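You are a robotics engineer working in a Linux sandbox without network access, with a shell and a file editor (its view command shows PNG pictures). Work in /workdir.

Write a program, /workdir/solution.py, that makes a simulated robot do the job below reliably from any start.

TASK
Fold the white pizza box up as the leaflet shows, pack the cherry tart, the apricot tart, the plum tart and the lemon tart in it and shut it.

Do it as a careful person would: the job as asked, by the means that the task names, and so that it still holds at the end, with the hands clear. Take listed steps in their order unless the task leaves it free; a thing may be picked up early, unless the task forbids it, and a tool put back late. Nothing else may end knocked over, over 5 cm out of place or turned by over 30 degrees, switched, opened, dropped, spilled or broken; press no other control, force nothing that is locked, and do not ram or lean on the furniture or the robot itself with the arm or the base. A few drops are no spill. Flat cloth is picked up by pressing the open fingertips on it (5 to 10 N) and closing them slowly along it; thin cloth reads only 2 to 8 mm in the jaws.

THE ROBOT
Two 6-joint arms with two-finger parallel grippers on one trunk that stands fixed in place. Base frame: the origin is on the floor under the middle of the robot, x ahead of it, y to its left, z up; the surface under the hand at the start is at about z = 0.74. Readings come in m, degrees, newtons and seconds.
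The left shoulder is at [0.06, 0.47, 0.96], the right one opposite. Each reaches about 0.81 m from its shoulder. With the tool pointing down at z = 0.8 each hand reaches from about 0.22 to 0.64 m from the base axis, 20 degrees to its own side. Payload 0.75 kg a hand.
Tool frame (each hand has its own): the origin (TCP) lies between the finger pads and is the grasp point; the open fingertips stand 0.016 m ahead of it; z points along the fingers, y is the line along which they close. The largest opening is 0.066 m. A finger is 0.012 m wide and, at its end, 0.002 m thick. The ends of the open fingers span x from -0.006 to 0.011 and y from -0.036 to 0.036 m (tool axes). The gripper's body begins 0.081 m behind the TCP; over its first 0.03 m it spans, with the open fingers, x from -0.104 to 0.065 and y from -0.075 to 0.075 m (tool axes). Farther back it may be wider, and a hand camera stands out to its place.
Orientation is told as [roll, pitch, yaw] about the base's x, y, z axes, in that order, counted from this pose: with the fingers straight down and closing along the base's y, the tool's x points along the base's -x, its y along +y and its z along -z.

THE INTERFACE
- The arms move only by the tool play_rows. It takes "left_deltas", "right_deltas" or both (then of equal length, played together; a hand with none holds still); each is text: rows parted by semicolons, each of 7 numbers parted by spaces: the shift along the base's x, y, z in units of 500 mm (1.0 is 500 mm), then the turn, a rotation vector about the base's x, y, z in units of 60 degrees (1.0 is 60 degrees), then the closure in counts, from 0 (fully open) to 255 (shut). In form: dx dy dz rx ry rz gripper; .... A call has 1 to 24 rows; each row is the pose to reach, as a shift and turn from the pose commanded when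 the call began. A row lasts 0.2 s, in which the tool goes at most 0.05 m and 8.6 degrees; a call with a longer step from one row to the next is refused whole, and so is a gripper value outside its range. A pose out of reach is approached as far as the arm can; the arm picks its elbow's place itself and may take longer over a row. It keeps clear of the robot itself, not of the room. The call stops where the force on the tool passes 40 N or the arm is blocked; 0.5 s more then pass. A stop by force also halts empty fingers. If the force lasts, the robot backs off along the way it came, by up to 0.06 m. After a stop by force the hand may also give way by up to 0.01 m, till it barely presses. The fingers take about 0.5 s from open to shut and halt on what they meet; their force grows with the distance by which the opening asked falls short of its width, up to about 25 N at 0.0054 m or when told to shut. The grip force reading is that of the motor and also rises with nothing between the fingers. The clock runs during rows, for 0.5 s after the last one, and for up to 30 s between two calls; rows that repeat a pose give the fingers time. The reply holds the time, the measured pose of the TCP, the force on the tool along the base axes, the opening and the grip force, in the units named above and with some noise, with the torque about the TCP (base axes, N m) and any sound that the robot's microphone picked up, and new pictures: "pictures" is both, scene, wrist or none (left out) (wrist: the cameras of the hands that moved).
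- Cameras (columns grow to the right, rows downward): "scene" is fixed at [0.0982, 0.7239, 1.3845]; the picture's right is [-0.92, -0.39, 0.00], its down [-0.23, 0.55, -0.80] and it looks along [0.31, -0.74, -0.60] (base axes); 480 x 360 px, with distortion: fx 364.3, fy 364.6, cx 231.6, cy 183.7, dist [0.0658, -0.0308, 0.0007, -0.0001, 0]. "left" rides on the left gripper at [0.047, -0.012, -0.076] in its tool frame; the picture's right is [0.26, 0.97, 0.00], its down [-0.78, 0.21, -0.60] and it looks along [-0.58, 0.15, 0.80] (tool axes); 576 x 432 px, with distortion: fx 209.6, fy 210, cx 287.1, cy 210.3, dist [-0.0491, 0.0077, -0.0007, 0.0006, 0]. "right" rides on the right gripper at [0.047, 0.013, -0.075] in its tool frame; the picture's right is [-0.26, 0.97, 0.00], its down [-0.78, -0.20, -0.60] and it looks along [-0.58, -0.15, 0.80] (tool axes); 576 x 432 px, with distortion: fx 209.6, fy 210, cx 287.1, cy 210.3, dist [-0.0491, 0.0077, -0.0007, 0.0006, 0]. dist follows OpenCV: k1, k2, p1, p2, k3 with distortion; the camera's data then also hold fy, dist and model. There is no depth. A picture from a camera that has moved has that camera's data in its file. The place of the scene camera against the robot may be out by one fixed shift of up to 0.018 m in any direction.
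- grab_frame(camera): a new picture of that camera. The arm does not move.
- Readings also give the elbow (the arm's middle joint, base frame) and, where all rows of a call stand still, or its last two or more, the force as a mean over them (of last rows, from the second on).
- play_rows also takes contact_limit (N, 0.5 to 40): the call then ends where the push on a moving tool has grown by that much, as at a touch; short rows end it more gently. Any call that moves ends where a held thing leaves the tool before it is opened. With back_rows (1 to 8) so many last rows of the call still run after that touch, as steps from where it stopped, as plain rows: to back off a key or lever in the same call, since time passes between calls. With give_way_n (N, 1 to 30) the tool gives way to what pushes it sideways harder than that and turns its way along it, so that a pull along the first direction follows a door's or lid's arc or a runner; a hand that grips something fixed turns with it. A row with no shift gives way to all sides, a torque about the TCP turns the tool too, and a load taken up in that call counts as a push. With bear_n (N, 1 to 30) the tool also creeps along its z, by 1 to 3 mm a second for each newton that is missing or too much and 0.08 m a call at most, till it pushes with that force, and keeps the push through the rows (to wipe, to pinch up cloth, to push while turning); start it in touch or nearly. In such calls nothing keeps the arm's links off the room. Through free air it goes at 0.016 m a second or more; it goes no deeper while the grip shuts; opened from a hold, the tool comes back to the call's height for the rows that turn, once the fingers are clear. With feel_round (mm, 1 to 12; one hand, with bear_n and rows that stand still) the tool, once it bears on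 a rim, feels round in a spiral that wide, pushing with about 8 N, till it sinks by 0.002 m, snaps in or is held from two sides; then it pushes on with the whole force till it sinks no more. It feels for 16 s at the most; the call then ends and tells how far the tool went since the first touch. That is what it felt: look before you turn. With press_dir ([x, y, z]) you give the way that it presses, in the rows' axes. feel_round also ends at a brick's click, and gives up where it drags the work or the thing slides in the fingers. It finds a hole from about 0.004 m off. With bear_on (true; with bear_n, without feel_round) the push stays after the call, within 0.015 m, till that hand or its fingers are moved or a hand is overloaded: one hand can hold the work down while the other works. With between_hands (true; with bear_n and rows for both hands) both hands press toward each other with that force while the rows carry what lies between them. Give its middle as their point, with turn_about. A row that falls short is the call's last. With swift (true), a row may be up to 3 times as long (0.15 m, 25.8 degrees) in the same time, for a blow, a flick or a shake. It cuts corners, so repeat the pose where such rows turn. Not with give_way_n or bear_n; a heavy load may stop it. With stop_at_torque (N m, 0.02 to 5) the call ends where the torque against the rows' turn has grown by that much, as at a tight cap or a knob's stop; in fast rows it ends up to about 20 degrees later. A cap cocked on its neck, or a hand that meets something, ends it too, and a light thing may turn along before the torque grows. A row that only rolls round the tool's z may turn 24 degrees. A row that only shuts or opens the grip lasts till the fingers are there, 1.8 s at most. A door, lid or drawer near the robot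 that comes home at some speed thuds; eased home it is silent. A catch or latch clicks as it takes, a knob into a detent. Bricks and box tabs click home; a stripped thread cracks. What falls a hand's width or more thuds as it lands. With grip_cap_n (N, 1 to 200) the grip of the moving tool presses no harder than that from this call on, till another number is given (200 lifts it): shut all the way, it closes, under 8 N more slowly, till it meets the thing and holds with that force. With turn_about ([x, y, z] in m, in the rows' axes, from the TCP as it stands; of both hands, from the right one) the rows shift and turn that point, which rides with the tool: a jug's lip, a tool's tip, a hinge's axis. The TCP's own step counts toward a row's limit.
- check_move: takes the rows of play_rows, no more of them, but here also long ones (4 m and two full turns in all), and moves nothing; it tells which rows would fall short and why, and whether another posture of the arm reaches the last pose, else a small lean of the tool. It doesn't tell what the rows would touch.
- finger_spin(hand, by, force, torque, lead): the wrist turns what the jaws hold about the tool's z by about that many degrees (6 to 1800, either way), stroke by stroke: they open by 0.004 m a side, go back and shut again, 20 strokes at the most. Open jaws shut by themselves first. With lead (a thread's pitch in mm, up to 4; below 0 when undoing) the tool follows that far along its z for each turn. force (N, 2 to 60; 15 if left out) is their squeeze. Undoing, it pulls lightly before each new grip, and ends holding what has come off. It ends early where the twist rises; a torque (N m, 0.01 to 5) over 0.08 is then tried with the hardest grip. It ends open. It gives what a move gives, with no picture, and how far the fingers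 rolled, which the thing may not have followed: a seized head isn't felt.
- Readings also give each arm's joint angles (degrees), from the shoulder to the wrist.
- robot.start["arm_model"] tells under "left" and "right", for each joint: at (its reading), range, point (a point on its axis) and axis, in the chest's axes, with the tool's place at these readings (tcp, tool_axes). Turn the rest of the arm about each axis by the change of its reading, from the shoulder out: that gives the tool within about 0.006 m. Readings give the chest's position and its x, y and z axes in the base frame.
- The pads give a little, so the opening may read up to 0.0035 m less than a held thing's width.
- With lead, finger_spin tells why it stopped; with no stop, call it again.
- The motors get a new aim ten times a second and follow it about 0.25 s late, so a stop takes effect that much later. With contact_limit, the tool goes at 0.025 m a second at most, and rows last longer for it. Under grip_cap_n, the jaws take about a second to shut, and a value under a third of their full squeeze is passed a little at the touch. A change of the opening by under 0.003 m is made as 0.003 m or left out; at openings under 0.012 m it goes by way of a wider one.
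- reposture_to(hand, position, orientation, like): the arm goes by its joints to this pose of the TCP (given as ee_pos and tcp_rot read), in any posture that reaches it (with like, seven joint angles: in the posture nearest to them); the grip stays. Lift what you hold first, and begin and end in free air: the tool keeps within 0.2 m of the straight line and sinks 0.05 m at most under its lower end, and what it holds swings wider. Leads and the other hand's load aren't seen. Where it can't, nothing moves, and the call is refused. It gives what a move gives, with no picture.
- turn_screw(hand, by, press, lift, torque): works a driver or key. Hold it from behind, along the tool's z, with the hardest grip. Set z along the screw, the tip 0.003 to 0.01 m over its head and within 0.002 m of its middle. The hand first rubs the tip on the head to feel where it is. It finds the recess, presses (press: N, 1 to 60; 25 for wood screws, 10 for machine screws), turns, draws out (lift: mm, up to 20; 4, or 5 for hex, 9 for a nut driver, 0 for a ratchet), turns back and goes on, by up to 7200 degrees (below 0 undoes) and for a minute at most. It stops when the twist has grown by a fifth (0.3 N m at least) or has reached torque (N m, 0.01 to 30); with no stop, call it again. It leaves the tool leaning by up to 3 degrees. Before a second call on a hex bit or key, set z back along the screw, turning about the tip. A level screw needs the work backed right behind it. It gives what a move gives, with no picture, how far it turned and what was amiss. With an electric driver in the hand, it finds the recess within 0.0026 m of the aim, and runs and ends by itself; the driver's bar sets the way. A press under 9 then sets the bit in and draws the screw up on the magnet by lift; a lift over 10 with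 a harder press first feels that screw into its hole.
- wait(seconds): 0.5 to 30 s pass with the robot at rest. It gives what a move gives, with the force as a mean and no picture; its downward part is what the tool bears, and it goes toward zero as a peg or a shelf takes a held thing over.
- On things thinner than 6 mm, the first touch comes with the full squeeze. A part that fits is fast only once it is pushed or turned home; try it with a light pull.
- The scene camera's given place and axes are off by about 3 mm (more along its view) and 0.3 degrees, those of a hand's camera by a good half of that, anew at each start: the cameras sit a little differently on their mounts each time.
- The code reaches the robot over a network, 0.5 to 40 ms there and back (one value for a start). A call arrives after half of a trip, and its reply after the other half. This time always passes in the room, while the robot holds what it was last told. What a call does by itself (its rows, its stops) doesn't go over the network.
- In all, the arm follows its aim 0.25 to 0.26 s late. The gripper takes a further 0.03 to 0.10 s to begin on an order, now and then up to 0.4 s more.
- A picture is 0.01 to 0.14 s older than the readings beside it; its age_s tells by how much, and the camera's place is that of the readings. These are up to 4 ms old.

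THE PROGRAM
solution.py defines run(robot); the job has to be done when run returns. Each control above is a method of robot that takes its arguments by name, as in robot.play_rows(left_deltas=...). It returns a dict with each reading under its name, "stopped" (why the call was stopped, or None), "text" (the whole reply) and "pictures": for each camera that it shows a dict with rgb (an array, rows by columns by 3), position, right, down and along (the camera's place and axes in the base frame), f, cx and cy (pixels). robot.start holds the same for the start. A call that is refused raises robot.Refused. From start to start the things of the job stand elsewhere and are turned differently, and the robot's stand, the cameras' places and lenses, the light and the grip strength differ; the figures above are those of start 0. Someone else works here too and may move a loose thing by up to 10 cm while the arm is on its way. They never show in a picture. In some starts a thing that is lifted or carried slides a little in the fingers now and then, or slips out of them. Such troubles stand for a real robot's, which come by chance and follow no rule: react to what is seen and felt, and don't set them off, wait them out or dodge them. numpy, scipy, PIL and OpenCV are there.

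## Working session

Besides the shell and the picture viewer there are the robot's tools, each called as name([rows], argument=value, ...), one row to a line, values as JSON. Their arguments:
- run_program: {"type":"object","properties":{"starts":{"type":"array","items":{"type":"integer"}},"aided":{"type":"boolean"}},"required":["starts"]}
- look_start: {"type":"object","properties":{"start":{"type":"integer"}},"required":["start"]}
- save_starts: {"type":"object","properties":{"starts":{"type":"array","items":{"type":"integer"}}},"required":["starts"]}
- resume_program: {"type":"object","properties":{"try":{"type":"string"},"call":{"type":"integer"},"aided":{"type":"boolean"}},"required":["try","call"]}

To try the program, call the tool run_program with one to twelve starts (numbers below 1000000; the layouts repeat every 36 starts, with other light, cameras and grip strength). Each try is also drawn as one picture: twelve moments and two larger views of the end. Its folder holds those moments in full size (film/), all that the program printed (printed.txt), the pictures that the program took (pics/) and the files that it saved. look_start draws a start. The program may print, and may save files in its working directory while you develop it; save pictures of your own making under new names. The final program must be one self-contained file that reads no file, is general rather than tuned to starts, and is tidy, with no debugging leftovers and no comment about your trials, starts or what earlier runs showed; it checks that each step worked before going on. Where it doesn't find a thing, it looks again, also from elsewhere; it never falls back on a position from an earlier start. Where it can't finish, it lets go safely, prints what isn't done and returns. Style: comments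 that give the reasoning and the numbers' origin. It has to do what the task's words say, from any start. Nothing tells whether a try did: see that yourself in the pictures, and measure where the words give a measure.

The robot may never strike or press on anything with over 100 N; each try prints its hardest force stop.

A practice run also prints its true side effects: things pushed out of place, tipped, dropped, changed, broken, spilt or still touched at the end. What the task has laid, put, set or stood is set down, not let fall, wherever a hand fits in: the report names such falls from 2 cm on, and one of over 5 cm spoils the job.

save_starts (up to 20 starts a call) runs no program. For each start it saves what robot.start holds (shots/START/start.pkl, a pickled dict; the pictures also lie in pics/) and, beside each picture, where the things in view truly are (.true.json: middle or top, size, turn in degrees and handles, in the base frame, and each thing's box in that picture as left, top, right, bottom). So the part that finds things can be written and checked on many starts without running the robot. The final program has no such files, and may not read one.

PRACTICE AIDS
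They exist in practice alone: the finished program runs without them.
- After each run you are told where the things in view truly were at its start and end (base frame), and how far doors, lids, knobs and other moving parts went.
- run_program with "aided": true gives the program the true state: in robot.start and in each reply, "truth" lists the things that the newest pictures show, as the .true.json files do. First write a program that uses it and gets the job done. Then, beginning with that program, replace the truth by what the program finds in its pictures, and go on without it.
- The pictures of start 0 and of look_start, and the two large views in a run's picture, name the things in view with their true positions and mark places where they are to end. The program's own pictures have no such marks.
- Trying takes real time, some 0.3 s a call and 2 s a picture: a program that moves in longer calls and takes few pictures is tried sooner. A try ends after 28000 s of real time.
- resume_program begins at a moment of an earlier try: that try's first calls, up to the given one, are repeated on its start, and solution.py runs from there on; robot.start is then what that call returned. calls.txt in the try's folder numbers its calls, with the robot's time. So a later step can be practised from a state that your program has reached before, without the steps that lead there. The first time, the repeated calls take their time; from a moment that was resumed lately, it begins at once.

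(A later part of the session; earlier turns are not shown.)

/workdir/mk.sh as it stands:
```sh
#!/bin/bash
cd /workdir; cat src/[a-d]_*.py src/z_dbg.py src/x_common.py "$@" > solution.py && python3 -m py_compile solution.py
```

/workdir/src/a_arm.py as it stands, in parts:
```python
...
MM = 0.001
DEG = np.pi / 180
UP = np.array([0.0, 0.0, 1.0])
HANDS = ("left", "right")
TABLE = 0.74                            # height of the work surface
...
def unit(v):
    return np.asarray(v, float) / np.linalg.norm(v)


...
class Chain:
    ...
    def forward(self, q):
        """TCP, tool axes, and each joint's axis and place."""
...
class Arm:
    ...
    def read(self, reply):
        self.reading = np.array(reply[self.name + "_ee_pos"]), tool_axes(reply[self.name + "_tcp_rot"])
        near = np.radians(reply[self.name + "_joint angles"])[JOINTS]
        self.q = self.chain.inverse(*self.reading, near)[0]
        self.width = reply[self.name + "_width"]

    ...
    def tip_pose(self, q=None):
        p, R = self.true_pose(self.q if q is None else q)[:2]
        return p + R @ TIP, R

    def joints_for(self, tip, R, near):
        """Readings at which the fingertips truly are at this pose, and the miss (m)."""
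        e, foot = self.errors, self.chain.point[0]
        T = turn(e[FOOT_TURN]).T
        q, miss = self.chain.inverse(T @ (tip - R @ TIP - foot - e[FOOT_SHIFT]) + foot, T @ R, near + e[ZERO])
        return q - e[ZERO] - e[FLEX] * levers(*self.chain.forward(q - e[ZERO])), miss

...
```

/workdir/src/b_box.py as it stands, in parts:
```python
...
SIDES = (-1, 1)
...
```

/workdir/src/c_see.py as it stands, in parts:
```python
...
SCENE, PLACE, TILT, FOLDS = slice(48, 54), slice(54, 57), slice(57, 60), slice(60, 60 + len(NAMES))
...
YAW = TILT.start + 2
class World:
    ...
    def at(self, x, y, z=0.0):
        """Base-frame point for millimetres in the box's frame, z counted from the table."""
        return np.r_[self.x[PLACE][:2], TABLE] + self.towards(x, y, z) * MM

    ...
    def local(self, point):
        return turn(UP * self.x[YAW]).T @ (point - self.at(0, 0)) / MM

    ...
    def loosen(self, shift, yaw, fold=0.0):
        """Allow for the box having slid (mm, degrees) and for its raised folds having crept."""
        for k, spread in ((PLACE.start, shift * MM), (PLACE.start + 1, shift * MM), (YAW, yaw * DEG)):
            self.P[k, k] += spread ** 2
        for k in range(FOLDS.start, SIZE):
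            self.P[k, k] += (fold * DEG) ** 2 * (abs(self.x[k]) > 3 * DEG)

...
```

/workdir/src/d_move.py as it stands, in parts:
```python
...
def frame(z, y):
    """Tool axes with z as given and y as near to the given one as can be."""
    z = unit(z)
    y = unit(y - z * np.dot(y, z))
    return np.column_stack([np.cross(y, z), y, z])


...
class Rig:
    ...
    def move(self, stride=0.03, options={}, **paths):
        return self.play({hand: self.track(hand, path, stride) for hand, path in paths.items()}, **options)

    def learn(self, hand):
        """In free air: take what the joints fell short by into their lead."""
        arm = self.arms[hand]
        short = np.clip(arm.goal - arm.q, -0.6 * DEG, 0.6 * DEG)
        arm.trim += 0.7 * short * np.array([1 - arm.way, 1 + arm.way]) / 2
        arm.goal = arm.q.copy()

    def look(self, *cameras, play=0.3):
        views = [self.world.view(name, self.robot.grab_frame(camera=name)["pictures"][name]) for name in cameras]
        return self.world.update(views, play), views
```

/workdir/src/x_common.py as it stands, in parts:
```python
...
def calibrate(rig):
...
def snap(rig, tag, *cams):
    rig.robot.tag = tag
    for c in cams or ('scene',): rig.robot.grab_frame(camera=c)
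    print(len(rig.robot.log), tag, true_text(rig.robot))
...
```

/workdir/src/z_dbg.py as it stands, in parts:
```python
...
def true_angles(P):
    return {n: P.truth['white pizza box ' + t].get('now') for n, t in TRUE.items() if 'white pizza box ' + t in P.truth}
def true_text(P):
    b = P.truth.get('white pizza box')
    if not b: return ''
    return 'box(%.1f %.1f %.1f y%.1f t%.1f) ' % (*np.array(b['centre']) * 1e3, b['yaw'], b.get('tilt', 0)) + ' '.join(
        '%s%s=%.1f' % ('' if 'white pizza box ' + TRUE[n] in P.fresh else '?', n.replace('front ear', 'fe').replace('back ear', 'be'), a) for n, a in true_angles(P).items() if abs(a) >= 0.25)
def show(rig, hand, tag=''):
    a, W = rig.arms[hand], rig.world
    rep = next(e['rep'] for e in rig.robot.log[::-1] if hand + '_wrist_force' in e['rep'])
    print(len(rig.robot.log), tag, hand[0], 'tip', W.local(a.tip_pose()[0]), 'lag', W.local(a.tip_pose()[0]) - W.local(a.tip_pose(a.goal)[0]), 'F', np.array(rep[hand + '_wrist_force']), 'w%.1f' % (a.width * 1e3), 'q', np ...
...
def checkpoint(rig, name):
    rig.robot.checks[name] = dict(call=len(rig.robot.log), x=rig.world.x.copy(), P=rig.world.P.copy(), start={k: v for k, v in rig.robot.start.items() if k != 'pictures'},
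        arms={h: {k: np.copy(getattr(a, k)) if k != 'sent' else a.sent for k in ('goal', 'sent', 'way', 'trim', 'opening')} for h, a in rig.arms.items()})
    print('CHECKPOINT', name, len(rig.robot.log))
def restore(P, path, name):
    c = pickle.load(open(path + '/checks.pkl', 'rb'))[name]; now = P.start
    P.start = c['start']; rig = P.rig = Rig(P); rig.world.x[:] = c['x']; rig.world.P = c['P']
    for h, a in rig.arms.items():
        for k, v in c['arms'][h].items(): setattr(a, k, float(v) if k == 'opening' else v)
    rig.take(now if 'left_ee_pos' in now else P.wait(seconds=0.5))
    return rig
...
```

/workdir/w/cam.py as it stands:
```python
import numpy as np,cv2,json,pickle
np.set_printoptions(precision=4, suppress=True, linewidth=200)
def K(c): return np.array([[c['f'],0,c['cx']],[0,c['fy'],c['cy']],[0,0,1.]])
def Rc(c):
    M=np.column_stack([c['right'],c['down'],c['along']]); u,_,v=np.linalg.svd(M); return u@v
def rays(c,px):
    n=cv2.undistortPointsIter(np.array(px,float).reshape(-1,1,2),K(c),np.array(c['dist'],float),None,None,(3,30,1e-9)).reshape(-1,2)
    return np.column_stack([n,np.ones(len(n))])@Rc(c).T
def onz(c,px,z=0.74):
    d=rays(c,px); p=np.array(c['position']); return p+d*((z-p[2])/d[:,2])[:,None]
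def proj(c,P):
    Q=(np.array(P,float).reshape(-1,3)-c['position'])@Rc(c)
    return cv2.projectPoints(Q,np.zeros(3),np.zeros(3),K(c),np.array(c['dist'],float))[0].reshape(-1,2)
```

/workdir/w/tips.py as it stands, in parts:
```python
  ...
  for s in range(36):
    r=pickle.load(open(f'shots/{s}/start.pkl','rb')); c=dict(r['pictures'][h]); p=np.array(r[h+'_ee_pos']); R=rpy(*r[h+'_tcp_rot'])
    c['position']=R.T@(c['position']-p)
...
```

resume_program(try="018_start22", call=55, aided=true)

```text
start 22: the program ran to its end; ended at 174 s after 37 calls; force stops 0; side effects: tart box is still touched; tart box left front ear is still touched; picture: runs/021_start22/film.png
truly, at the start (base frame, m): white pizza box middle [0.433, -0.051, 0.741], turned 6.0 degrees; cherry tart middle [0.504, 0.412, 0.751], turned 147.0 degrees; white pizza box inside top [0.433, -0.05, 0.743], turned 6.0 degrees; apricot tart middle [0.319, -0.343, 0.751], turned 64.0 degrees; plum tart middle [0.359, 0.401, 0.751], turned -90.0 degrees; lemon tart middle [0.466, -0.283, 0.751], turned 17.0 degrees; white pizza box left front ear middle [0.332, -0.186, 0.741], turned to -0.0 degrees (shut 90.0, open 0.0); white pizza box left side middle [0.318, -0.064, 0.741], turned to 0.0 degrees (shut 90.0, open 0.0); white pizza box front wall middle [0.446, -0.171, 0.741], turned to -0.0 degrees (shut 90.0, open 0.0); white pizza box wall top middle [0.449, -0.199, 0.741], turned to -0.0 degrees (shut 90.0, open 0.0); white pizza box lid middle [0.407, 0.183, 0.741], turned to 0.0 degrees (shut 90.0, open 0.0); white pizza box left lid wing middle [0.302, 0.175, 0.741], turned to 0.0 degrees (shut 90.0, open 0.0); white pizza box inner wall middle [0.452, -0.225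, 0.741], turned to 0.0 degrees (shut 90.0, open 0.0); white pizza box lid flap middle [0.395, 0.294, 0.741], turned to 0.0 degrees (shut 90.0, open 0.0); white pizza box left back ear middle [0.305, 0.055, 0.741], turned to 0.0 degrees (shut 90.0, open 0.0); white pizza box back wall middle [0.42, 0.069, 0.741], turned to -0.0 degrees (shut 90.0, open 0.0)
truly, at the end (base frame, m): white pizza box middle [0.441, -0.061, 0.741], turned 3.0 degrees; cherry tart middle [0.504, 0.412, 0.751], turned 147.0 degrees; white pizza box inside top [0.441, -0.059, 0.743], turned 3.0 degrees; apricot tart middle [0.319, -0.343, 0.751], turned 64.0 degrees; plum tart middle [0.359, 0.401, 0.751], turned -90.0 degrees; lemon tart middle [0.466, -0.283, 0.751], turned 17.0 degrees; white pizza box left front ear middle [0.341, -0.175, 0.773], turned to 59.8 degrees (shut 90.0, open 0.0); white pizza box left side middle [0.326, -0.068, 0.749], turned to 19.3 degrees (shut 90.0, open 0.0); white pizza box front wall middle [0.448, -0.181, 0.742], turned to 0.0 degrees (shut 90.0, open 0.0); white pizza box wall top middle [0.449, -0.209, 0.742], turned to -0.0 degrees (shut 90.0, open 0.0); white pizza box inner wall middle [0.451, -0.236, 0.742], turned to -0.0 degrees (shut 90.0, open 0.0); white pizza box left back ear middle [0.32, 0.052, 0.75], turned to 0.2 degrees (shut 90.0, open 0.0); white pizza box back wall middle [0.433, 0.06, 0.741], turned to 0.0 degrees (shut 90.0, open 0.0); white pizza box right side middle [0.556, -0.054, 0.742], turned to 0.2 degrees (shut 90.0, open 0.0); white pizza box right front ear middle [0.563, -0.176, 0.742], turned to 0.1 degrees (shut 90.0, open 0.0); white pizza box right back ear middle [0.549, 0.066, 0.742], turned to 0.8 degrees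 (shut 90.0, open 0.0)
truly, parts that move: white pizza box left front ear turns from 90 (shut) to 0 (open) degrees: -0 at the start, -0 to 60.1 on the way, 59.8 at the end; white pizza box left side turns from 90 (shut) to 0 (open) degrees: 0 at the start, 0 to 47.2 on the way, 19.3 at the end; white pizza box front wall turns from 90 (shut) to 0 (open) degrees: -0 at the start, -0 to -0 on the way, 0 at the end; white pizza box wall top turns from 90 (shut) to 0 (open) degrees: -0 at the start, -0 to -0 on the way, -0 at the end; white pizza box lid turns from 90 (shut) to 0 (open) degrees: 0 at the start, 0 to 0 on the way, 0 at the end; white pizza box left lid wing turns from 90 (shut) to 0 (open) degrees: 0 at the start, 0 to 0 on the way, 0 at the end; white pizza box inner wall turns from 90 (shut) to 0 (open) degrees: 0 at the start, 0 to 0 on the way, -0 at the end; white pizza box lid flap turns from 90 (shut) to 0 (open) degrees: 0 at the start, 0 to 0 on the way, 0 at the end
```

```bash
cd /workdir; d=$(ls -d runs/*|tail -1); cat $d/out.txt
```

```text
3 lifted box(440.0 -57.0 741.0 y4.0 t0.0) be+=0.9 side-=44.5 fe-=59.3 be-=0.3
3  r tip [-106.3 -102.1   33.6] lag [-1.8 -0.5 -2.5] F [-14.1  -9.4   5.9] w1.9 q [27. 49. 88. 43. 81. 10.]
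6 quick box(440.0 -58.0 741.0 y4.0 t0.0) be+=0.9 side-=17.0 fe-=58.1 be-=0.3
9 lifted box(440.0 -59.0 741.0 y4.0 t0.0) be+=0.9 side-=45.3 fe-=59.0 be-=0.3
9  r tip [-105.5 -103.5   34.5] lag [-1.  -1.8 -1.6] F [-13.5  -9.6   7. ] w1.9 q [27. 49. 88. 43. 81. 10.]
11 held box(440.0 -59.0 741.0 y4.0 t0.0) be+=0.9 side-=45.3 fe-=59.1 be-=0.3
13 held box(441.0 -59.0 741.0 y4.0 t0.0) be+=0.9 side-=44.9 fe-=59.0 be-=0.3
15 held box(441.0 -59.0 741.0 y4.0 t0.0) be+=0.8 side-=44.7 fe-=59.2 be-=0.3
18 after hold box(441.0 -59.0 741.0 y4.0 t0.0) be+=0.8 side-=18.8 fe-=58.1
21 lifted box(441.0 -60.0 741.0 y4.0 t0.0) be+=0.8 side-=46.4 fe-=59.4
21  r tip [-105.3 -103.6   34.6] lag [-0.8 -1.9 -1.5] F [-13.3  -9.    5.7] w1.9 q [27. 49. 88. 43. 81. 10.]
24 lifted box(440.0 -61.0 741.0 y3.0 t0.0) be+=0.8 side-=47.1 fe-=59.9
24  r tip [-105.9 -103.6   34.9] lag [-1.4 -1.9 -1.2] F [-14.3  -8.2   7.1] w1.9 q [27. 49. 88. 43. 81. 11.]
27 lifted box(440.0 -61.0 741.0 y3.0 t0.0) be+=0.8 side-=47.2 fe-=60.1
27  r tip [-105.5 -104.1   35. ] lag [-1.  -2.4 -1.1] F [-14.1 -10.4   8.8] w1.9 q [27. 49. 88. 43. 81. 11.]
30 lifted box(441.0 -61.0 741.0 y3.0 t0.0) be+=0.8 side-=47.1 fe-=59.9
30  r tip [-105.5 -104.    35.2] lag [-1.  -2.3 -0.9] F [-14.5  -9.7   8.5] w1.9 q [27. 49. 88. 43. 81. 11.]
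33 lifted box(441.0 -61.0 741.0 y3.0 t0.0) be+=0.8 side-=46.6 fe-=59.7
33  r tip [-105.9 -104.3   35.1] lag [-1.4 -2.6 -1. ] F [-13.3 -10.1   9. ] w1.9 q [27. 49. 88. 43. 81. 10.]
36 after cycles box(441.0 -61.0 741.0 y3.0 t0.0) be+=0.8 side-=19.0 fe-=58.1
```

```bash
cd /workdir
cat w/rect.py; python3 - <<'EOF'
import json,glob,numpy as np
for s in range(36):
    T={}
    for f in glob.glob(f'shots/{s}/**/*.true.json',recursive=True):
        d=json.load(open(f)); 
        for t in (d if isinstance(d,list) else d.get('things',[])): T[t['name']]=t
    if s==0: print([k for k in T if 'box' not in k])
    b=T['white pizza box']
    print(s,'%.2f %.2f %4.0f'%(*b['centre'][:2],b['yaw']),' '.join('%s(%.2f %.2f)'%(n[0],*T[n+' tart']['centre'][:2]) for n in('cherry','plum','apricot','lemon') if n+' tart' in T))
EOF
```

```text
import sys; sys.path.insert(0,'w')
from cam import *
L=pickle.load(open('runs/004_start0/log.pkl','rb'))['log']
o=np.array([0.393,0.02,0.743]); a=np.radians(28); R=np.array([[np.cos(a),-np.sin(a),0],[np.sin(a),np.cos(a),0],[0,0,1]])
X,Y=np.meshgrid(np.arange(-170,170,1.),np.arange(400,-230,-1.))
P=np.column_stack([X.ravel(),Y.ravel(),0*X.ravel()])/1000@R.T+o
ims=[]
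for k,h in [(7,'left'),(8,'left'),(9,'left'),(11,'left'),(12,'right'),(13,'right')]:
    c=L[k-1]['rep']['pictures'][h]; uv=proj(c,P).astype(np.float32); 
    uv[((P-c['position'])@c['along'])<0.02]=-1
    im=cv2.remap(c['rgb'][:,:,::-1].copy(),uv[:,0].reshape(X.shape),uv[:,1].reshape(X.shape),cv2.INTER_CUBIC)
    for x in (-91.5,91.5): cv2.line(im,(int(x+170),0),(int(x+170),630),(0,0,255),1)
    for y in (-96.6,96.6,327.4): cv2.line(im,(0,int(400-y)),(340,int(400-y)),(0,0,255),1)
    ims.append(im)
cv2.imwrite('w/b.png',np.hstack(ims))
['cherry tart', 'apricot tart', 'plum tart', 'lemon tart']
0 0.39 0.02   28 c(0.42 0.37) p(0.51 0.34) a(0.36 -0.46) l(0.50 -0.33)
1 0.45 0.03  -12 c(0.53 0.47) p(0.66 0.48) a(0.43 -0.37) l(0.67 -0.17)
2 0.36 -0.07  -30 c(0.38 0.30) p(0.56 0.41) a(0.42 -0.36) l(0.58 -0.31)
3 0.46 -0.01    8 c(0.58 0.37) p(0.63 0.46) a(0.48 -0.27) l(0.48 -0.39)
4 0.50 -0.00    8 c(0.52 0.46) p(0.66 0.29) a(0.56 -0.36) l(0.61 -0.46)
5 0.34 -0.01   35 c(0.24 0.40) p(0.38 0.45) a(0.34 -0.30) l(0.54 -0.21)
6 0.36 -0.02   14 c(0.30 0.38) p(0.62 0.34) a(0.50 -0.39) l(0.58 -0.27)
7 0.47 0.01 -176 c(0.40 0.38) p(0.54 0.28) a(0.30 -0.55) l(0.26 -0.22)
8 0.41 -0.12   -2 c(0.36 0.39) p(0.54 0.39) a(0.45 -0.41) l(0.56 -0.46)
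9 0.47 -0.07   30 c(0.28 0.32) p(0.50 0.28) a(0.27 -0.45) l(0.57 -0.41)
10 0.43 -0.05   10 c(0.44 0.39) p(0.68 0.24) a(0.43 -0.47) l(0.57 -0.39)
11 0.33 -0.04   29 c(0.23 0.40) p(0.39 0.30) a(0.43 -0.35) l(0.34 -0.36)
12 0.41 -0.10   -6 c(0.41 0.34) p(0.60 0.32) a(0.29 -0.42) l(0.37 -0.41)
13 0.48 -0.02   18 c(0.34 0.39) p(0.52 0.40) a(0.34 -0.41) l(0.42 -0.32)
14 0.38 -0.10    9 c(0.34 0.33) p(0.49 0.30) a(0.33 -0.41) l(0.46 -0.40)
15 0.46 0.10    8 c(0.43 0.54) p(0.61 0.50) a(0.50 -0.24) l(0.61 -0.35)
16 0.33 -0.02    5 c(0.28 0.43) p(0.50 0.34) a(0.41 -0.32) l(0.31 -0.35)
17 0.37 -0.10  -12 c(0.54 0.30) p(0.22 0.31) a(0.30 -0.39) l(0.55 -0.27)
18 0.38 0.07   -1 c(0.45 0.53) p(0.61 0.41) a(0.43 -0.25) l(0.45 -0.41)
19 0.43 -0.04   -7 c(0.33 0.38) p(0.54 0.38) a(0.41 -0.36) l(0.49 -0.32)
20 0.38 0.03   32 c(0.39 0.39) p(0.43 0.31) a(0.44 -0.26) l(0.27 -0.36)
21 0.43 -0.17   23 c(0.39 0.40) p(0.33 0.29) a(0.41 -0.47) l(0.58 -0.45)
22 0.43 -0.05    6 c(0.50 0.41) p(0.36 0.40) a(0.32 -0.34) l(0.47 -0.28)
23 0.38 -0.10   21 c(0.23 0.31) p(0.34 0.32) a(0.34 -0.45) l(0.57 -0.44)
24 0.39 -0.05   18 c(0.40 0.37) p(0.55 0.29) a(0.41 -0.42) l(0.61 -0.41)
25 0.38 -0.05    8 c(0.43 0.39) p(0.54 0.35) a(0.33 -0.45) l(0.65 -0.23)
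26 0.42 0.02  -14 c(0.26 0.31) p(0.28 0.43) a(0.31 -0.30) l(0.45 -0.41)
27 0.43 -0.11   -6 c(0.44 0.49) p(0.37 0.33) a(0.56 -0.45) l(0.40 -0.38)
28 0.42 -0.06  -10 c(0.49 0.48) p(0.34 0.42) a(0.38 -0.37) l(0.63 -0.32)
29 0.36 -0.09   24 c(0.36 0.33) p(0.55 0.29) a(0.34 -0.56) l(0.48 -0.46)
30 0.33 0.09   -9 c(0.34 0.51) p(0.50 0.52) a(0.29 -0.37) l(0.35 -0.23)
31 0.43 -0.06   18 c(0.53 0.36) p(0.31 0.40) a(0.29 -0.31) l(0.53 -0.36)
32 0.40 -0.04  -20 c(0.57 0.39) p(0.36 0.36) a(0.26 -0.33) l(0.38 -0.42)
33 0.40 0.07  -14 c(0.39 0.51) p(0.56 0.51) a(0.46 -0.26) l(0.60 -0.24)
34 0.40 -0.01   27 c(0.44 0.47) p(0.51 0.32) a(0.33 -0.28) l(0.47 -0.33)
35 0.47 -0.01   -1 c(0.33 0.42) p(0.65 0.42) a(0.42 -0.32) l(0.55 -0.35)
```

```bash
cd /workdir; cat w/cam.py; cat > w/top.py <<'EOF'
import sys; sys.path.insert(0,'w')
from cam import *
ims=[]
for s in map(int,sys.argv[1:]):
    S=pickle.load(open(f'shots/{s}/start.pkl','rb'))
    Y,X=np.meshgrid(np.arange(.7,-.7,-.003),np.arange(.95,-.05,-.003))
    P=np.column_stack([X.ravel(),Y.ravel(),0*X.ravel()+.74])
    row=[]
    c=S['pictures']['scene']; uv=proj(c,P).astype(np.float32)
    im=cv2.remap(c['rgb'][:,:,::-1].copy(),uv[:,0].reshape(X.shape),uv[:,1].reshape(X.shape),cv2.INTER_CUBIC)
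    im=(255*(im/255.)**.55).astype(np.uint8)
    for x in np.arange(0,.9,.2): cv2.line(im,(0,int((.95-x)/.003)),(8,int((.95-x)/.003)),(0,0,255),1); cv2.putText(im,'%.1f'%x,(10,int((.95-x)/.003)+4),0,.35,(0,0,255))
    for y in (-.47,.47): cv2.circle(im,(int((.7-y)/.003),int(.89/.003)),int(.575/.003),(0,255,0),1)
    cv2.putText(im,str(s),(200,20),0,.6,(0,255,255),2); ims.append(im)
while len(ims)%3: ims.append(ims[0]*0)
cv2.imwrite('w/a.png',np.vstack([np.hstack(ims[i:i+3]) for i in range(0,len(ims),3)]))
EOF
python3 w/top.py 2 4 5 9 15 16 21 22 32
```

```text
import numpy as np,cv2,json,pickle
np.set_printoptions(precision=4, suppress=True, linewidth=200)
def K(c): return np.array([[c['f'],0,c['cx']],[0,c['fy'],c['cy']],[0,0,1.]])
def Rc(c):
    M=np.column_stack([c['right'],c['down'],c['along']]); u,_,v=np.linalg.svd(M); return u@v
def rays(c,px):
    n=cv2.undistortPointsIter(np.array(px,float).reshape(-1,1,2),K(c),np.array(c['dist'],float),None,None,(3,30,1e-9)).reshape(-1,2)
    return np.column_stack([n,np.ones(len(n))])@Rc(c).T
def onz(c,px,z=0.74):
    d=rays(c,px); p=np.array(c['position']); return p+d*((z-p[2])/d[:,2])[:,None]
def proj(c,P):
    Q=(np.array(P,float).reshape(-1,3)-c['position'])@Rc(c)
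    return cv2.projectPoints(Q,np.zeros(3),np.zeros(3),K(c),np.array(c['dist'],float))[0].reshape(-1,2)
```

View /workdir/w/a.png

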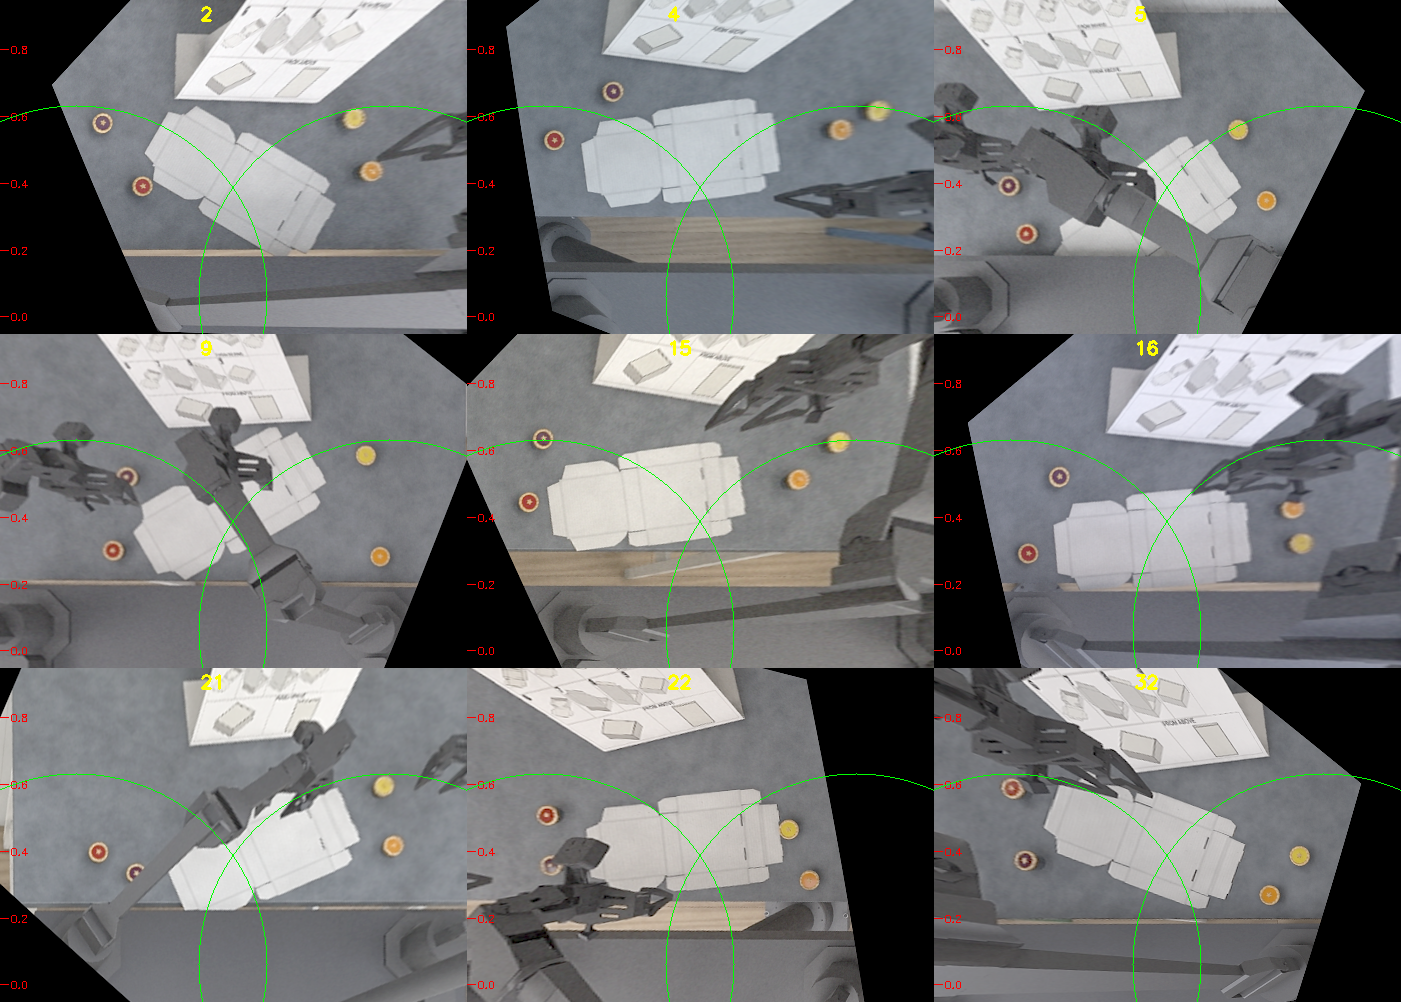

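```bash
cd /workdir; python3 - <<'EOF'
import pickle,numpy as np
A=[];b=[]
for s,e in {2:.18,4:.165,5:.185,9:.2,15:.195,16:.175,21:.225,22:.16,32:.19}.items():
    S=pickle.load(open(f'shots/{s}/start.pkl','rb')); c=np.array(S['pictures']['scene']['position']); print(s,c.round(3),e, np.round(S['chest position'],3))
    k=(e-c[0])/(.74-c[2]) # x = cx + k (z-cz)
    A.append([1,-k]); b.append(c[0]-k*c[2])
r=np.linalg.lstsq(np.array(A),np.array(b),rcond=None); print(r[0],np.array(A)@r[0]-b)
m=S['arm_model']['right']; print({k:np.round(v,3).tolist() for k,v in m.items()})
EOF
```

```text
2 [0.163 0.802 1.404] 0.18 [-0.   -0.    0.96]
4 [0.408 0.834 1.362] 0.165 [0.   0.   0.96]
5 [ 0.157 -0.432  1.646] 0.185 [-0.    0.    0.96]
9 [ 0.065 -0.763  1.985] 0.2 [-0.    0.    0.96]
15 [0.062 1.104 1.59 ] 0.195 [ 0.   -0.    0.96]
16 [0.189 0.776 1.434] 0.175 [-0.    0.    0.96]
21 [-0.502  0.802  2.105] 0.225 [-0.    0.    0.96]
22 [ 0.467 -0.711  1.577] 0.16 [-0.    0.    0.96]
32 [ 0.134 -0.814  1.422] 0.19 [ 0.   -0.    0.96]
[0.18491066 0.80820167] [ 6.61519225e-03 -6.70729681e-03  2.01913994e-03 -7.69945257e-03
  5.51375892e-04  8.50596308e-03 -3.75475797e-03 -8.76539698e-05
  5.57490168e-04]Traceback (most recent call last):
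  File "<stdin>", line 8, in <module>
    return _wrapfunc(a, 'round', decimals=decimals, out=out)
    return _wrapit(obj, method, *args, **kwds)
    result = getattr(arr, method)(*args, **kwds)
numpy._core._exceptions._UFuncOutputCastingError: Cannot cast ufunc 'multiply' output from dtype('float64') to dtype('bool') with casting rule 'same_kind'
```

```bash
cd /workdir
cat > w/off.py <<'EOF'
import glob,pickle
exec(''.join(open(f).read() for f in sorted(glob.glob('/workdir/src/[a-d]_*.py'))))
np.set_printoptions(precision=1, suppress=True, linewidth=200)
def load(s): return pickle.load(open(f'/workdir/shots/{s}/start.pkl','rb'))
def best_q(arm,tip,R):
    out=[]
    base=arm.chain.point[0]; 
    for j6 in (-120,0,120):
        q=arm.q.copy(); q[0]+= np.arctan2(*(tip-base)[1::-1])-np.arctan2(*(arm.tip_pose()[0]-base)[1::-1]); q[5]=j6*DEG
        q,m=arm.joints_for(tip,R,q); out.append((round(m*1e3,1),abs(q[5]),np.round(q/DEG)))
    return min(out,key=lambda o:o[:2])
EOF
python3 - <<'EOF'
exec(open('w/off.py').read())
W=World(load(8)); 
for h in HANDS: print(h,[p.round(3).tolist() for p in W.arms[h].chain.forward(W.arms[h].q)[3]],W.arms[h].chain.forward(W.arms[h].q)[0].round(3).tolist())
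def lean(dx,dy,y): return frame([np.tan(dx*DEG),np.tan(dy*DEG),-1],y)
for h,p,d in [('right',(.55,-.12),(0,0)),('right',(.55,-.12),(0,20)),('right',(.55,-.12),(0,45)),('right',(.55,-.12),(-19,45)),('right',(.55,-.2),(0,0)),('right',(.55,-.2),(-19,30)),('right',(.27,-.2),(0,45)),('right',(.27,-.12),(20,0)),
  ('left',(.27,-.12),(0,-20)),('left',(.27,-.12),(0,-35)),('left',(.27,-.2),(0,-35)),('left',(.41,-.12),(0,-35)),('left',(.41,-.12),(20,-35)),('left',(.41,-.12),(30,-45)),('left',(.41,-.04),(20,-30))]:
    print(h,p,d,best_q(W.arms[h],np.r_[p,.74],lean(*d,(1,0,0))))
EOF
```

```text
left [[0.06, 0.47, 0.912], [0.06, 0.47, 0.96], [0.179, 0.302, 1.187], [0.293, 0.14, 1.211], [0.351, 0.059, 1.223], [0.35, 0.061, 1.119]] [0.349, 0.062, 1.024]
right [[0.06, -0.47, 0.912], [0.06, -0.47, 0.96], [0.148, -0.424, 1.249], [0.321, -0.332, 1.207], [0.407, -0.287, 1.186], [0.406, -0.287, 1.081]] [0.405, -0.288, 0.986]
right (0.55, -0.12) (0, 0) (np.float64(11.5), np.float64(2.1839495016665467), array([ 35.,  70.,  28.,   0.,  81., 125.]))
right (0.55, -0.12) (0, 20) (np.float64(0.0), np.float64(1.9009885546557908), array([ 29.,  59.,  56.,  21.,  57., 109.]))
right (0.55, -0.12) (0, 45) (np.float64(0.0), np.float64(1.293210022845), array([22., 58., 68., 58., 51., 74.]))
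right (0.55, -0.12) (-19, 45) (np.float64(0.0), np.float64(1.5025040726724233), array([20., 70., 44., 49., 73., 86.]))
right (0.55, -0.2) (0, 0) (np.float64(0.0), np.float64(2.0661591947793756), array([ 28.,  56.,  57.,   0.,  66., 118.]))
right (0.55, -0.2) (-19, 30) (np.float64(0.0), np.float64(1.607766377964311), array([16., 65., 47., 33., 79., 92.]))
right (0.27, -0.2) (0, 45) (np.float64(0.0), np.float64(0.14971945397154876), array([ 29.,  31., 143., 112.,  42.,   9.]))
right (0.27, -0.12) (20, 0) (np.float64(0.0), np.float64(2.978392656921944), array([  68.,   30.,  116.,  -37.,   32., -171.]))
left (0.27, -0.12) (0, -20) (np.float64(0.0), np.float64(0.4799689142962236), array([ 68.,  59.,  55.,  10.,  48., -28.]))
left (0.27, -0.12) (0, -35) (np.float64(0.0), np.float64(0.8979756418115314), array([ 66.,  52.,  74.,  34.,  25., -51.]))
left (0.27, -0.2) (0, -35) (np.float64(0.0), np.float64(0.5457999661547036), array([ 69.,  70.,  37.,  18.,  41., -31.]))
left (0.41, -0.12) (0, -35) (np.float64(0.0), np.float64(0.9072067170684954), array([ 53.,  69.,  40.,  28.,  46., -52.]))
left (0.41, -0.12) (20, -35) (np.float64(0.0), np.float64(0.5325227180455898), array([ 59.,  61.,  57.,   6.,  24., -31.]))
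left (0.41, -0.12) (30, -45) (np.float64(0.0), np.float64(0.5099451927829675), array([ 59.,  59.,  69.,   8.,   4., -29.]))
left (0.41, -0.04) (20, -30) (np.float64(0.0), np.float64(0.5980571929167966), array([ 55.,  50.,  79.,   5.,  17., -34.]))
```

```bash
cd /workdir; cat > src/e13.py <<'EOF'
def force(rig, hand):
    rep = next(e['rep'] for e in rig.robot.log[::-1] if hand + '_wrist_force' in e['rep']); return np.array(rep[hand + '_wrist_force'])
def experiment(P):
    rig = P.rig = Rig(P); W = rig.world
    calibrate(rig); print(W.x[PLACE] * 1e3, W.x[YAW] / DEG, true_text(P))
    checkpoint(rig, 'cal')
    R = lean(W, 0, 0, (1, 0, 0)); c = W.at(0, 0); base = rig.arms['right'].chain.point[0]
    rad = unit(np.r_[(c - base)[:2], 0]); tan = np.cross(UP, rad)
    def rep(tag):
        P.wait(seconds=.5); F = force(rig, 'right'); a = rig.arms['right']; lag = (a.tip_pose()[0] - a.tip_pose(a.goal)[0]) * 1e3
        print(tag, 'F rad/tan/z', np.array([F @ rad, F @ tan, F[2]]), 'lag', np.array([lag @ rad, lag @ tan, lag[2]]))
    for name, c in (('card', W.at(0, 0)), ('table', W.at(-60, -260))):
        rad = unit(np.r_[(c - base)[:2], 0]); tan = np.cross(UP, rad)
        rig.move(right=[(c + UP * .08, R, 0)]); rig.learn('right')
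        rig.move(stride=.005, right=[(c + UP * .02, R, 0)]); rep(name + ' free down'); rig.learn('right')
        rig.move(stride=.005, right=[(c + UP * .02 + tan * .015, R, 0)]); rep('free +')
        rig.move(stride=.005, right=[(c + UP * .02, R, 0)]); rep('free -')
        for z in (-2, -6, -10):
            rig.move(stride=.004, right=[(c + UP * z * MM, R, 0)]); rep(f'press {z}')
            rig.move(stride=.005, right=[(c + UP * z * MM + tan * .02, R, 0)]); rep('  drag +'); snap(rig, 'drag', 'right')
            rig.move(stride=.005, right=[(c + UP * z * MM - tan * .02, R, 0)]); rep('  drag -')
            rig.move(stride=.005, right=[(c + UP * z * MM, R, 0)])
        rig.move(right=[(c + UP * .08, R, 0)])
EOF
./mk.sh src/e13.py
```

```text
(no output)
```

run_program(starts=[8], aided=true)

```text
start 8: the program ran to its end; ended at 66 s after 51 calls; force stops 1, the hardest at 40 N; side effects: none; picture: runs/022_start8/film.png
truly, at the start (base frame, m): white pizza box middle [0.41, -0.125, 0.741], turned -2.0 degrees; cherry tart middle [0.361, 0.388, 0.751], turned -47.0 degrees; white pizza box inside top [0.41, -0.123, 0.743], turned -2.0 degrees; apricot tart middle [0.45, -0.415, 0.751], turned 57.0 degrees; plum tart middle [0.538, 0.393, 0.751], turned 169.0 degrees; lemon tart middle [0.56, -0.455, 0.751], turned -56.0 degrees; white pizza box inner wall middle [0.403, -0.3, 0.741], turned to 0.0 degrees (shut 90.0, open 0.0); white pizza box wall top middle [0.404, -0.273, 0.741], turned to -0.0 degrees (shut 90.0, open 0.0); white pizza box front wall middle [0.405, -0.246, 0.741], turned to -0.0 degrees (shut 90.0, open 0.0); white pizza box right front ear middle [0.52, -0.252, 0.741], turned to -0.0 degrees (shut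 90.0, open 0.0); white pizza box left front ear middle [0.289, -0.243, 0.741], turned to -0.0 degrees (shut 90.0, open 0.0); white pizza box left back ear middle [0.299, -0.001, 0.741], turned to 0.0 degrees (shut 90.0, open 0.0); white pizza box left lid wing middle [0.313, 0.118, 0.741], turned to 0.0 degrees (shut 90.0, open 0.0); white pizza box back wall middle [0.414, -0.004, 0.741], turned to -0.0 degrees (shut 90.0, open 0.0); white pizza box lid middle [0.418, 0.111, 0.741], turned to 0.0 degrees (shut 90.0, open 0.0); white pizza box right side middle [0.525, -0.129, 0.741], turned to 0.0 degrees (shut 90.0, open 0.0)
truly, at the end (base frame, m): white pizza box middle [0.407, -0.107, 0.741], turned -2.0 degrees; cherry tart middle [0.361, 0.388, 0.751], turned -47.0 degrees; white pizza box inside top [0.407, -0.106, 0.743], turned -2.0 degrees; apricot tart middle [0.45, -0.415, 0.751], turned 57.0 degrees; plum tart middle [0.538, 0.393, 0.751], turned 169.0 degrees; lemon tart middle [0.56, -0.455, 0.751], turned -56.0 degrees; white pizza box inner wall middle [0.399, -0.282, 0.742], turned to -0.0 degrees (shut 90.0, open 0.0); white pizza box lid middle [0.417, 0.129, 0.741], turned to -0.0 degrees (shut 90.0, open 0.0); white pizza box back wall middle [0.412, 0.013, 0.741], turned to 0.0 degrees (shut 90.0, open 0.0); white pizza box wall top middle [0.4, -0.255, 0.742], turned to -0.0 degrees (shut 90.0, open 0.0); white pizza box left lid wing middle [0.311, 0.136, 0.742], turned to 0.0 degrees (shut 90.0, open 0.0); white pizza box left back ear middle [0.297, 0.018, 0.742], turned to 0.1 degrees (shut 90.0, open 0.0); white pizza box front wall middle [0.402, -0.228, 0.742], turned to 0.0 degrees (shut 90.0, open 0.0); white pizza box left front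 ear middle [0.286, -0.225, 0.742], turned to 0.0 degrees (shut 90.0, open 0.0); white pizza box right lid wing middle [0.523, 0.127, 0.742], turned to 0.1 degrees (shut 90.0, open 0.0); white pizza box right back ear middle [0.527, 0.008, 0.742], turned to 0.2 degrees (shut 90.0, open 0.0)
truly, parts that move: white pizza box inner wall turns from 90 (shut) to 0 (open) degrees: 0 at the start, 0 to 0 on the way, -0 at the end; white pizza box wall top turns from 90 (shut) to 0 (open) degrees: -0 at the start, -0 to -0 on the way, -0 at the end; white pizza box front wall turns from 90 (shut) to 0 (open) degrees: -0 at the start, -0 to -0 on the way, 0 at the end; white pizza box right front ear turns from 90 (shut) to 0 (open) degrees: -0 at the start, -0 to -0 on the way, 0 at the end; white pizza box left front ear turns from 90 (shut) to 0 (open) degrees: -0 at the start, -0 to -0 on the way, 0 at the end; white pizza box left back ear turns from 90 (shut) to 0 (open) degrees: 0 at the start, 0 to 0.1 on the way, 0.1 at the end; white pizza box left lid wing turns from 90 (shut) to 0 (open) degrees: 0 at the start, 0 to 0 on the way, 0 at the end; white pizza box back wall turns from 90 (shut) to 0 (open) degrees: -0 at the start, -0 to -0 on the way, 0 at the end
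```

```bash
cd /workdir; d=$(ls -d runs/*|tail -1); cat $d/out.txt
```

```text
q0 0.7263065041104031
0.7942597404358155
6  l tip [-20.9 197.5 101.8] lag [-0.9 -2.5  1.8] F [-9.6  8.3  3.1] w66.0 q [ 37.  28.  98.  50.  43. -83.]
6  r tip [ -40.9 -148.9   99.9] lag [-0.9  1.1 -0.1] F [3.8 0.  7.2] w66.0 q [ 29.   6. 130.  21.  28. -80.]
0.6762648527583265
[ 411.4 -116.2  741.4] -1.9652017309360645 box(410.0 -125.0 741.0 y-2.0 t0.0) 
CHECKPOINT cal 8
card free down F rad/tan/z [4.  0.6 4.5] lag [-0.7 -0.7 -1.5]
free + F rad/tan/z [13.9  0.2 -6.3] lag [-1.7  0.5 -1.8]
free - F rad/tan/z [ 9.5  0.3 -6.1] lag [-1.2  0.2 -0.4]
press -2 F rad/tan/z [-6.3  0.4 14.7] lag [-0.1 -0.   5.7]
  drag + F rad/tan/z [-16.6  -4.1   8.2] lag [ 3.5 -5.7  5.9]
21 drag box(406.0 -116.0 741.0 y-2.0 t0.0) 
  drag - F rad/tan/z [-8.3  2.6  6.4] lag [4.1 5.3 5.8]
press -6 F rad/tan/z [-3.8 -3.  15.1] lag [ 4.6 -6.5  9.8]
  drag + F rad/tan/z [-14.1  -6.8  13.5] lag [  7.2 -11.4   9.7]
29 drag box(402.0 -107.0 741.0 y-3.0 t0.0) 
  drag - F rad/tan/z [-6.3  4.8  8.2] lag [ 6.4 10.8  9.7]
press -10 F rad/tan/z [-4.  -5.4 18.7] lag [ 7.3 -9.  13.7]
  drag + F rad/tan/z [-13.1  -8.2  14.5] lag [  9.4 -15.4  13.7]
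37 drag box(402.0 -101.0 741.0 y-3.0 t0.0) 
  drag - F rad/tan/z [-0.8  7.6 13.1] lag [ 9.7 16.  13.8]
table free down F rad/tan/z [ 4.  -0.4  6.1] lag [-0.7 -0.1 -0.7]
free + F rad/tan/z [-9.  -1.7 -1.2] lag [-0.3 -0.  -0.8]
free - F rad/tan/z [-0.7  0.2 -1.5] lag [ 0.3  1.5 -0.7]
press -2 F rad/tan/z [-6.1 -1.  21.3] lag [ 1.  -0.   3.4]
51 STOPPED stopped in row 4 (right hand): the force on the tool passed its limit at 40 N (the readings are from after the stop); the commanded pose is now the measured one
Traceback (most recent call last):
  File "solution.py", line 724, in run
    try: experiment(P)
         ~~~~~~~~~~^^^
  File "solution.py", line 774, in experiment
    rig.move(stride=.005, right=[(c + UP * z * MM + tan * .02, R, 0)]); rep('  drag +'); snap(rig, 'drag', 'right')
    ~~~~~~~~^^^^^^^^^^^^^^^^^^^^^^^^^^^^^^^^^^^^^^^^^^^^^^^^^^^^^^^^^^
  File "solution.py", line 652, in move
    return self.play({hand: self.track(hand, path, stride) for hand, path in paths.items()}, **options)
           ~~~~~~~~~^^^^^^^^^^^^^^^^^^^^^^^^^^^^^^^^^^^^^^^^^^^^^^^^^^^^^^^^^^^^^^^^^^^^^^^^^^^^^^^^^^^
  File "solution.py", line 632, in play
    raise Halted(reply["stopped"] or "out of reach")
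<run_path>.Halted: stopped in row 4 (right hand): the force on the tool passed its limit at 40 N (the readings are from after the stop); the commanded pose is now the measured one
```

```bash
cd /workdir
cat >> src/x_common.py <<'EOF'
def force(rig, hand):
    rep = next(e['rep'] for e in rig.robot.log[::-1] if hand + '_wrist_force' in e['rep']); return np.array(rep[hand + '_wrist_force'])
def tips(rig, hand):
    a = rig.arms[hand]; p, R = a.tip_pose(); return [rig.world.local(p + s * R[:, 1] * a.width / 2) for s in SIDES]
EOF
cat > src/e14.py <<'EOF'
def experiment(P):
    rig = restore(P, '/workdir/runs/022_start8', 'cal'); W = rig.world; a = rig.arms['right']
    s, y = 1, -60
    def pose(tilt, x, z, w, ask):   # x, z: inner fingertip
        R = lean(W, s * tilt, 0, (-1, 0, 0)); out = -s * R[:, 1]
        return W.at(s * x, y, z) + out * w * MM / 2, R, ask * MM
    rig.move(left=[(W.at(-20, 330, 150), lean(W, 0, -25, (1, 0, 0)))], right=[pose(-2, 78, 60, 66, 66)]); rig.learn('right')
    print(rig.look('right')[0])
    for cap, press in ((8, 10), (13, 13), (18, 13)):
        rig.move(stride=.01, right=[pose(-2, 77, 30, 66, 66), pose(-2, 77, 12, 66, 66)]); rig.learn('right'); W.loosen(4, 1); print('---', cap, rig.look('right')[0], W.x[PLACE] * 1e3)
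        rig.move(stride=.004, right=[pose(-1.8, 77, 3 - press, 66, 66)]); show(rig, 'right', 'down'); print(tips(rig, 'right'))
        rig.move(options=dict(grip_cap_n=cap), right=[pose(-1.8, 77, 3 - press, 62, 0)] * 5); show(rig, 'right', 'pinch'); print(tips(rig, 'right')); snap(rig, 'pinch', 'right')
        for tilt in (3, 8, 15, 25):
            rig.move(stride=.004, right=[pose(tilt, 77, 3 - press, a.width / MM, 0)]); show(rig, 'right', tilt); print(tips(rig, 'right')); snap(rig, f't{tilt}', 'right')
        rig.move(options=dict(grip_cap_n=200), right=[pose(25, 77, 3 - press, a.width / MM, 66)] * 3)
        rig.move(stride=.01, right=[pose(10, 80, 40, 66, 66)]); snap(rig, 'released', 'right')
        if true_angles(P)['side+'] > 5: break
EOF
./mk.sh src/e14.py
```

```text
(no output)
```

resume_program(try="022_start8", call=8, aided=true)

```text
start 8: the program ran to its end; ended at 49 s after 50 calls; force stops 0; side effects: none; picture: runs/023_start8/film.png
truly, at the start (base frame, m): white pizza box middle [0.41, -0.125, 0.741], turned -2.0 degrees; cherry tart middle [0.361, 0.388, 0.751], turned -47.0 degrees; white pizza box inside top [0.41, -0.123, 0.743], turned -2.0 degrees; apricot tart middle [0.45, -0.415, 0.751], turned 57.0 degrees; plum tart middle [0.538, 0.393, 0.751], turned 169.0 degrees; lemon tart middle [0.56, -0.455, 0.751], turned -56.0 degrees; white pizza box inner wall middle [0.403, -0.3, 0.741], turned to 0.0 degrees (shut 90.0, open 0.0); white pizza box wall top middle [0.404, -0.273, 0.741], turned to -0.0 degrees (shut 90.0, open 0.0); white pizza box front wall middle [0.405, -0.246, 0.741], turned to -0.0 degrees (shut 90.0, open 0.0); white pizza box right front ear middle [0.52, -0.252, 0.741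], turned to -0.0 degrees (shut 90.0, open 0.0); white pizza box left front ear middle [0.289, -0.243, 0.741], turned to -0.0 degrees (shut 90.0, open 0.0); white pizza box left back ear middle [0.299, -0.001, 0.741], turned to 0.0 degrees (shut 90.0, open 0.0); white pizza box left lid wing middle [0.313, 0.118, 0.741], turned to 0.0 degrees (shut 90.0, open 0.0); white pizza box back wall middle [0.414, -0.004, 0.741], turned to -0.0 degrees (shut 90.0, open 0.0); white pizza box lid middle [0.418, 0.111, 0.741], turned to 0.0 degrees (shut 90.0, open 0.0); white pizza box right side middle [0.525, -0.129, 0.741], turned to 0.0 degrees (shut 90.0, open 0.0)
truly, at the end (base frame, m): white pizza box middle [0.36, -0.094, 0.742], turned -7.0 degrees; cherry tart middle [0.361, 0.388, 0.751], turned -47.0 degrees; white pizza box inside top [0.361, -0.092, 0.743], turned -7.0 degrees; apricot tart middle [0.45, -0.415, 0.751], turned 57.0 degrees; plum tart middle [0.538, 0.393, 0.751], turned 169.0 degrees; white pizza box right front ear middle [0.459, -0.23, 0.742], turned to 0.6 degrees (shut 90.0, open 0.0); white pizza box right side middle [0.475, -0.109, 0.742], turned to -0.0 degrees (shut 90.0, open 0.0); white pizza box lid flap middle [0.406, 0.25, 0.742], turned to 0.0 degrees (shut 90.0, open 0.0); white pizza box lid middle [0.391, 0.14, 0.741], turned to 0.0 degrees (shut 90.0, open 0.0); white pizza box front wall middle [0.345, -0.214, 0.742], turned to 0.1 degrees (shut 90.0, open 0.0); white pizza box wall top middle [0.341, -0.241, 0.742], turned to 0.1 degrees (shut 90.0, open 0.0); white pizza box right back ear middle [0.491, 0.01, 0.742], turned to 0.0 degrees (shut 90.0, open 0.0); white pizza box inner wall middle [0.338, -0.268, 0.742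], turned to 0.1 degrees (shut 90.0, open 0.0); white pizza box right lid wing middle [0.497, 0.13, 0.742], turned to 0.1 degrees (shut 90.0, open 0.0); white pizza box left lid wing middle [0.287, 0.157, 0.741], turned to 0.0 degrees (shut 90.0, open 0.0); white pizza box back wall middle [0.376, 0.026, 0.742], turned to -0.0 degrees (shut 90.0, open 0.0)
truly, parts that move: white pizza box inner wall turns from 90 (shut) to 0 (open) degrees: 0 at the start, 0 to 0.1 on the way, 0.1 at the end; white pizza box wall top turns from 90 (shut) to 0 (open) degrees: -0 at the start, -0 to 0.1 on the way, 0.1 at the end; white pizza box front wall turns from 90 (shut) to 0 (open) degrees: -0 at the start, -0 to 0.2 on the way, 0.1 at the end; white pizza box right front ear turns from 90 (shut) to 0 (open) degrees: -0 at the start, -0 to 0.6 on the way, 0.6 at the end; white pizza box left front ear turns from 90 (shut) to 0 (open) degrees: -0 at the start, -0 to -0 on the way, -0 at the end; white pizza box left back ear turns from 90 (shut) to 0 (open) degrees: 0 at the start, 0 to 0 on the way, 0 at the end; white pizza box left lid wing turns from 90 (shut) to 0 (open) degrees: 0 at the start, 0 to 0 on the way, 0 at the end; white pizza box back wall turns from 90 (shut) to 0 (open) degrees: -0 at the start, -0.3 to -0 on the way, -0 at the end
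```

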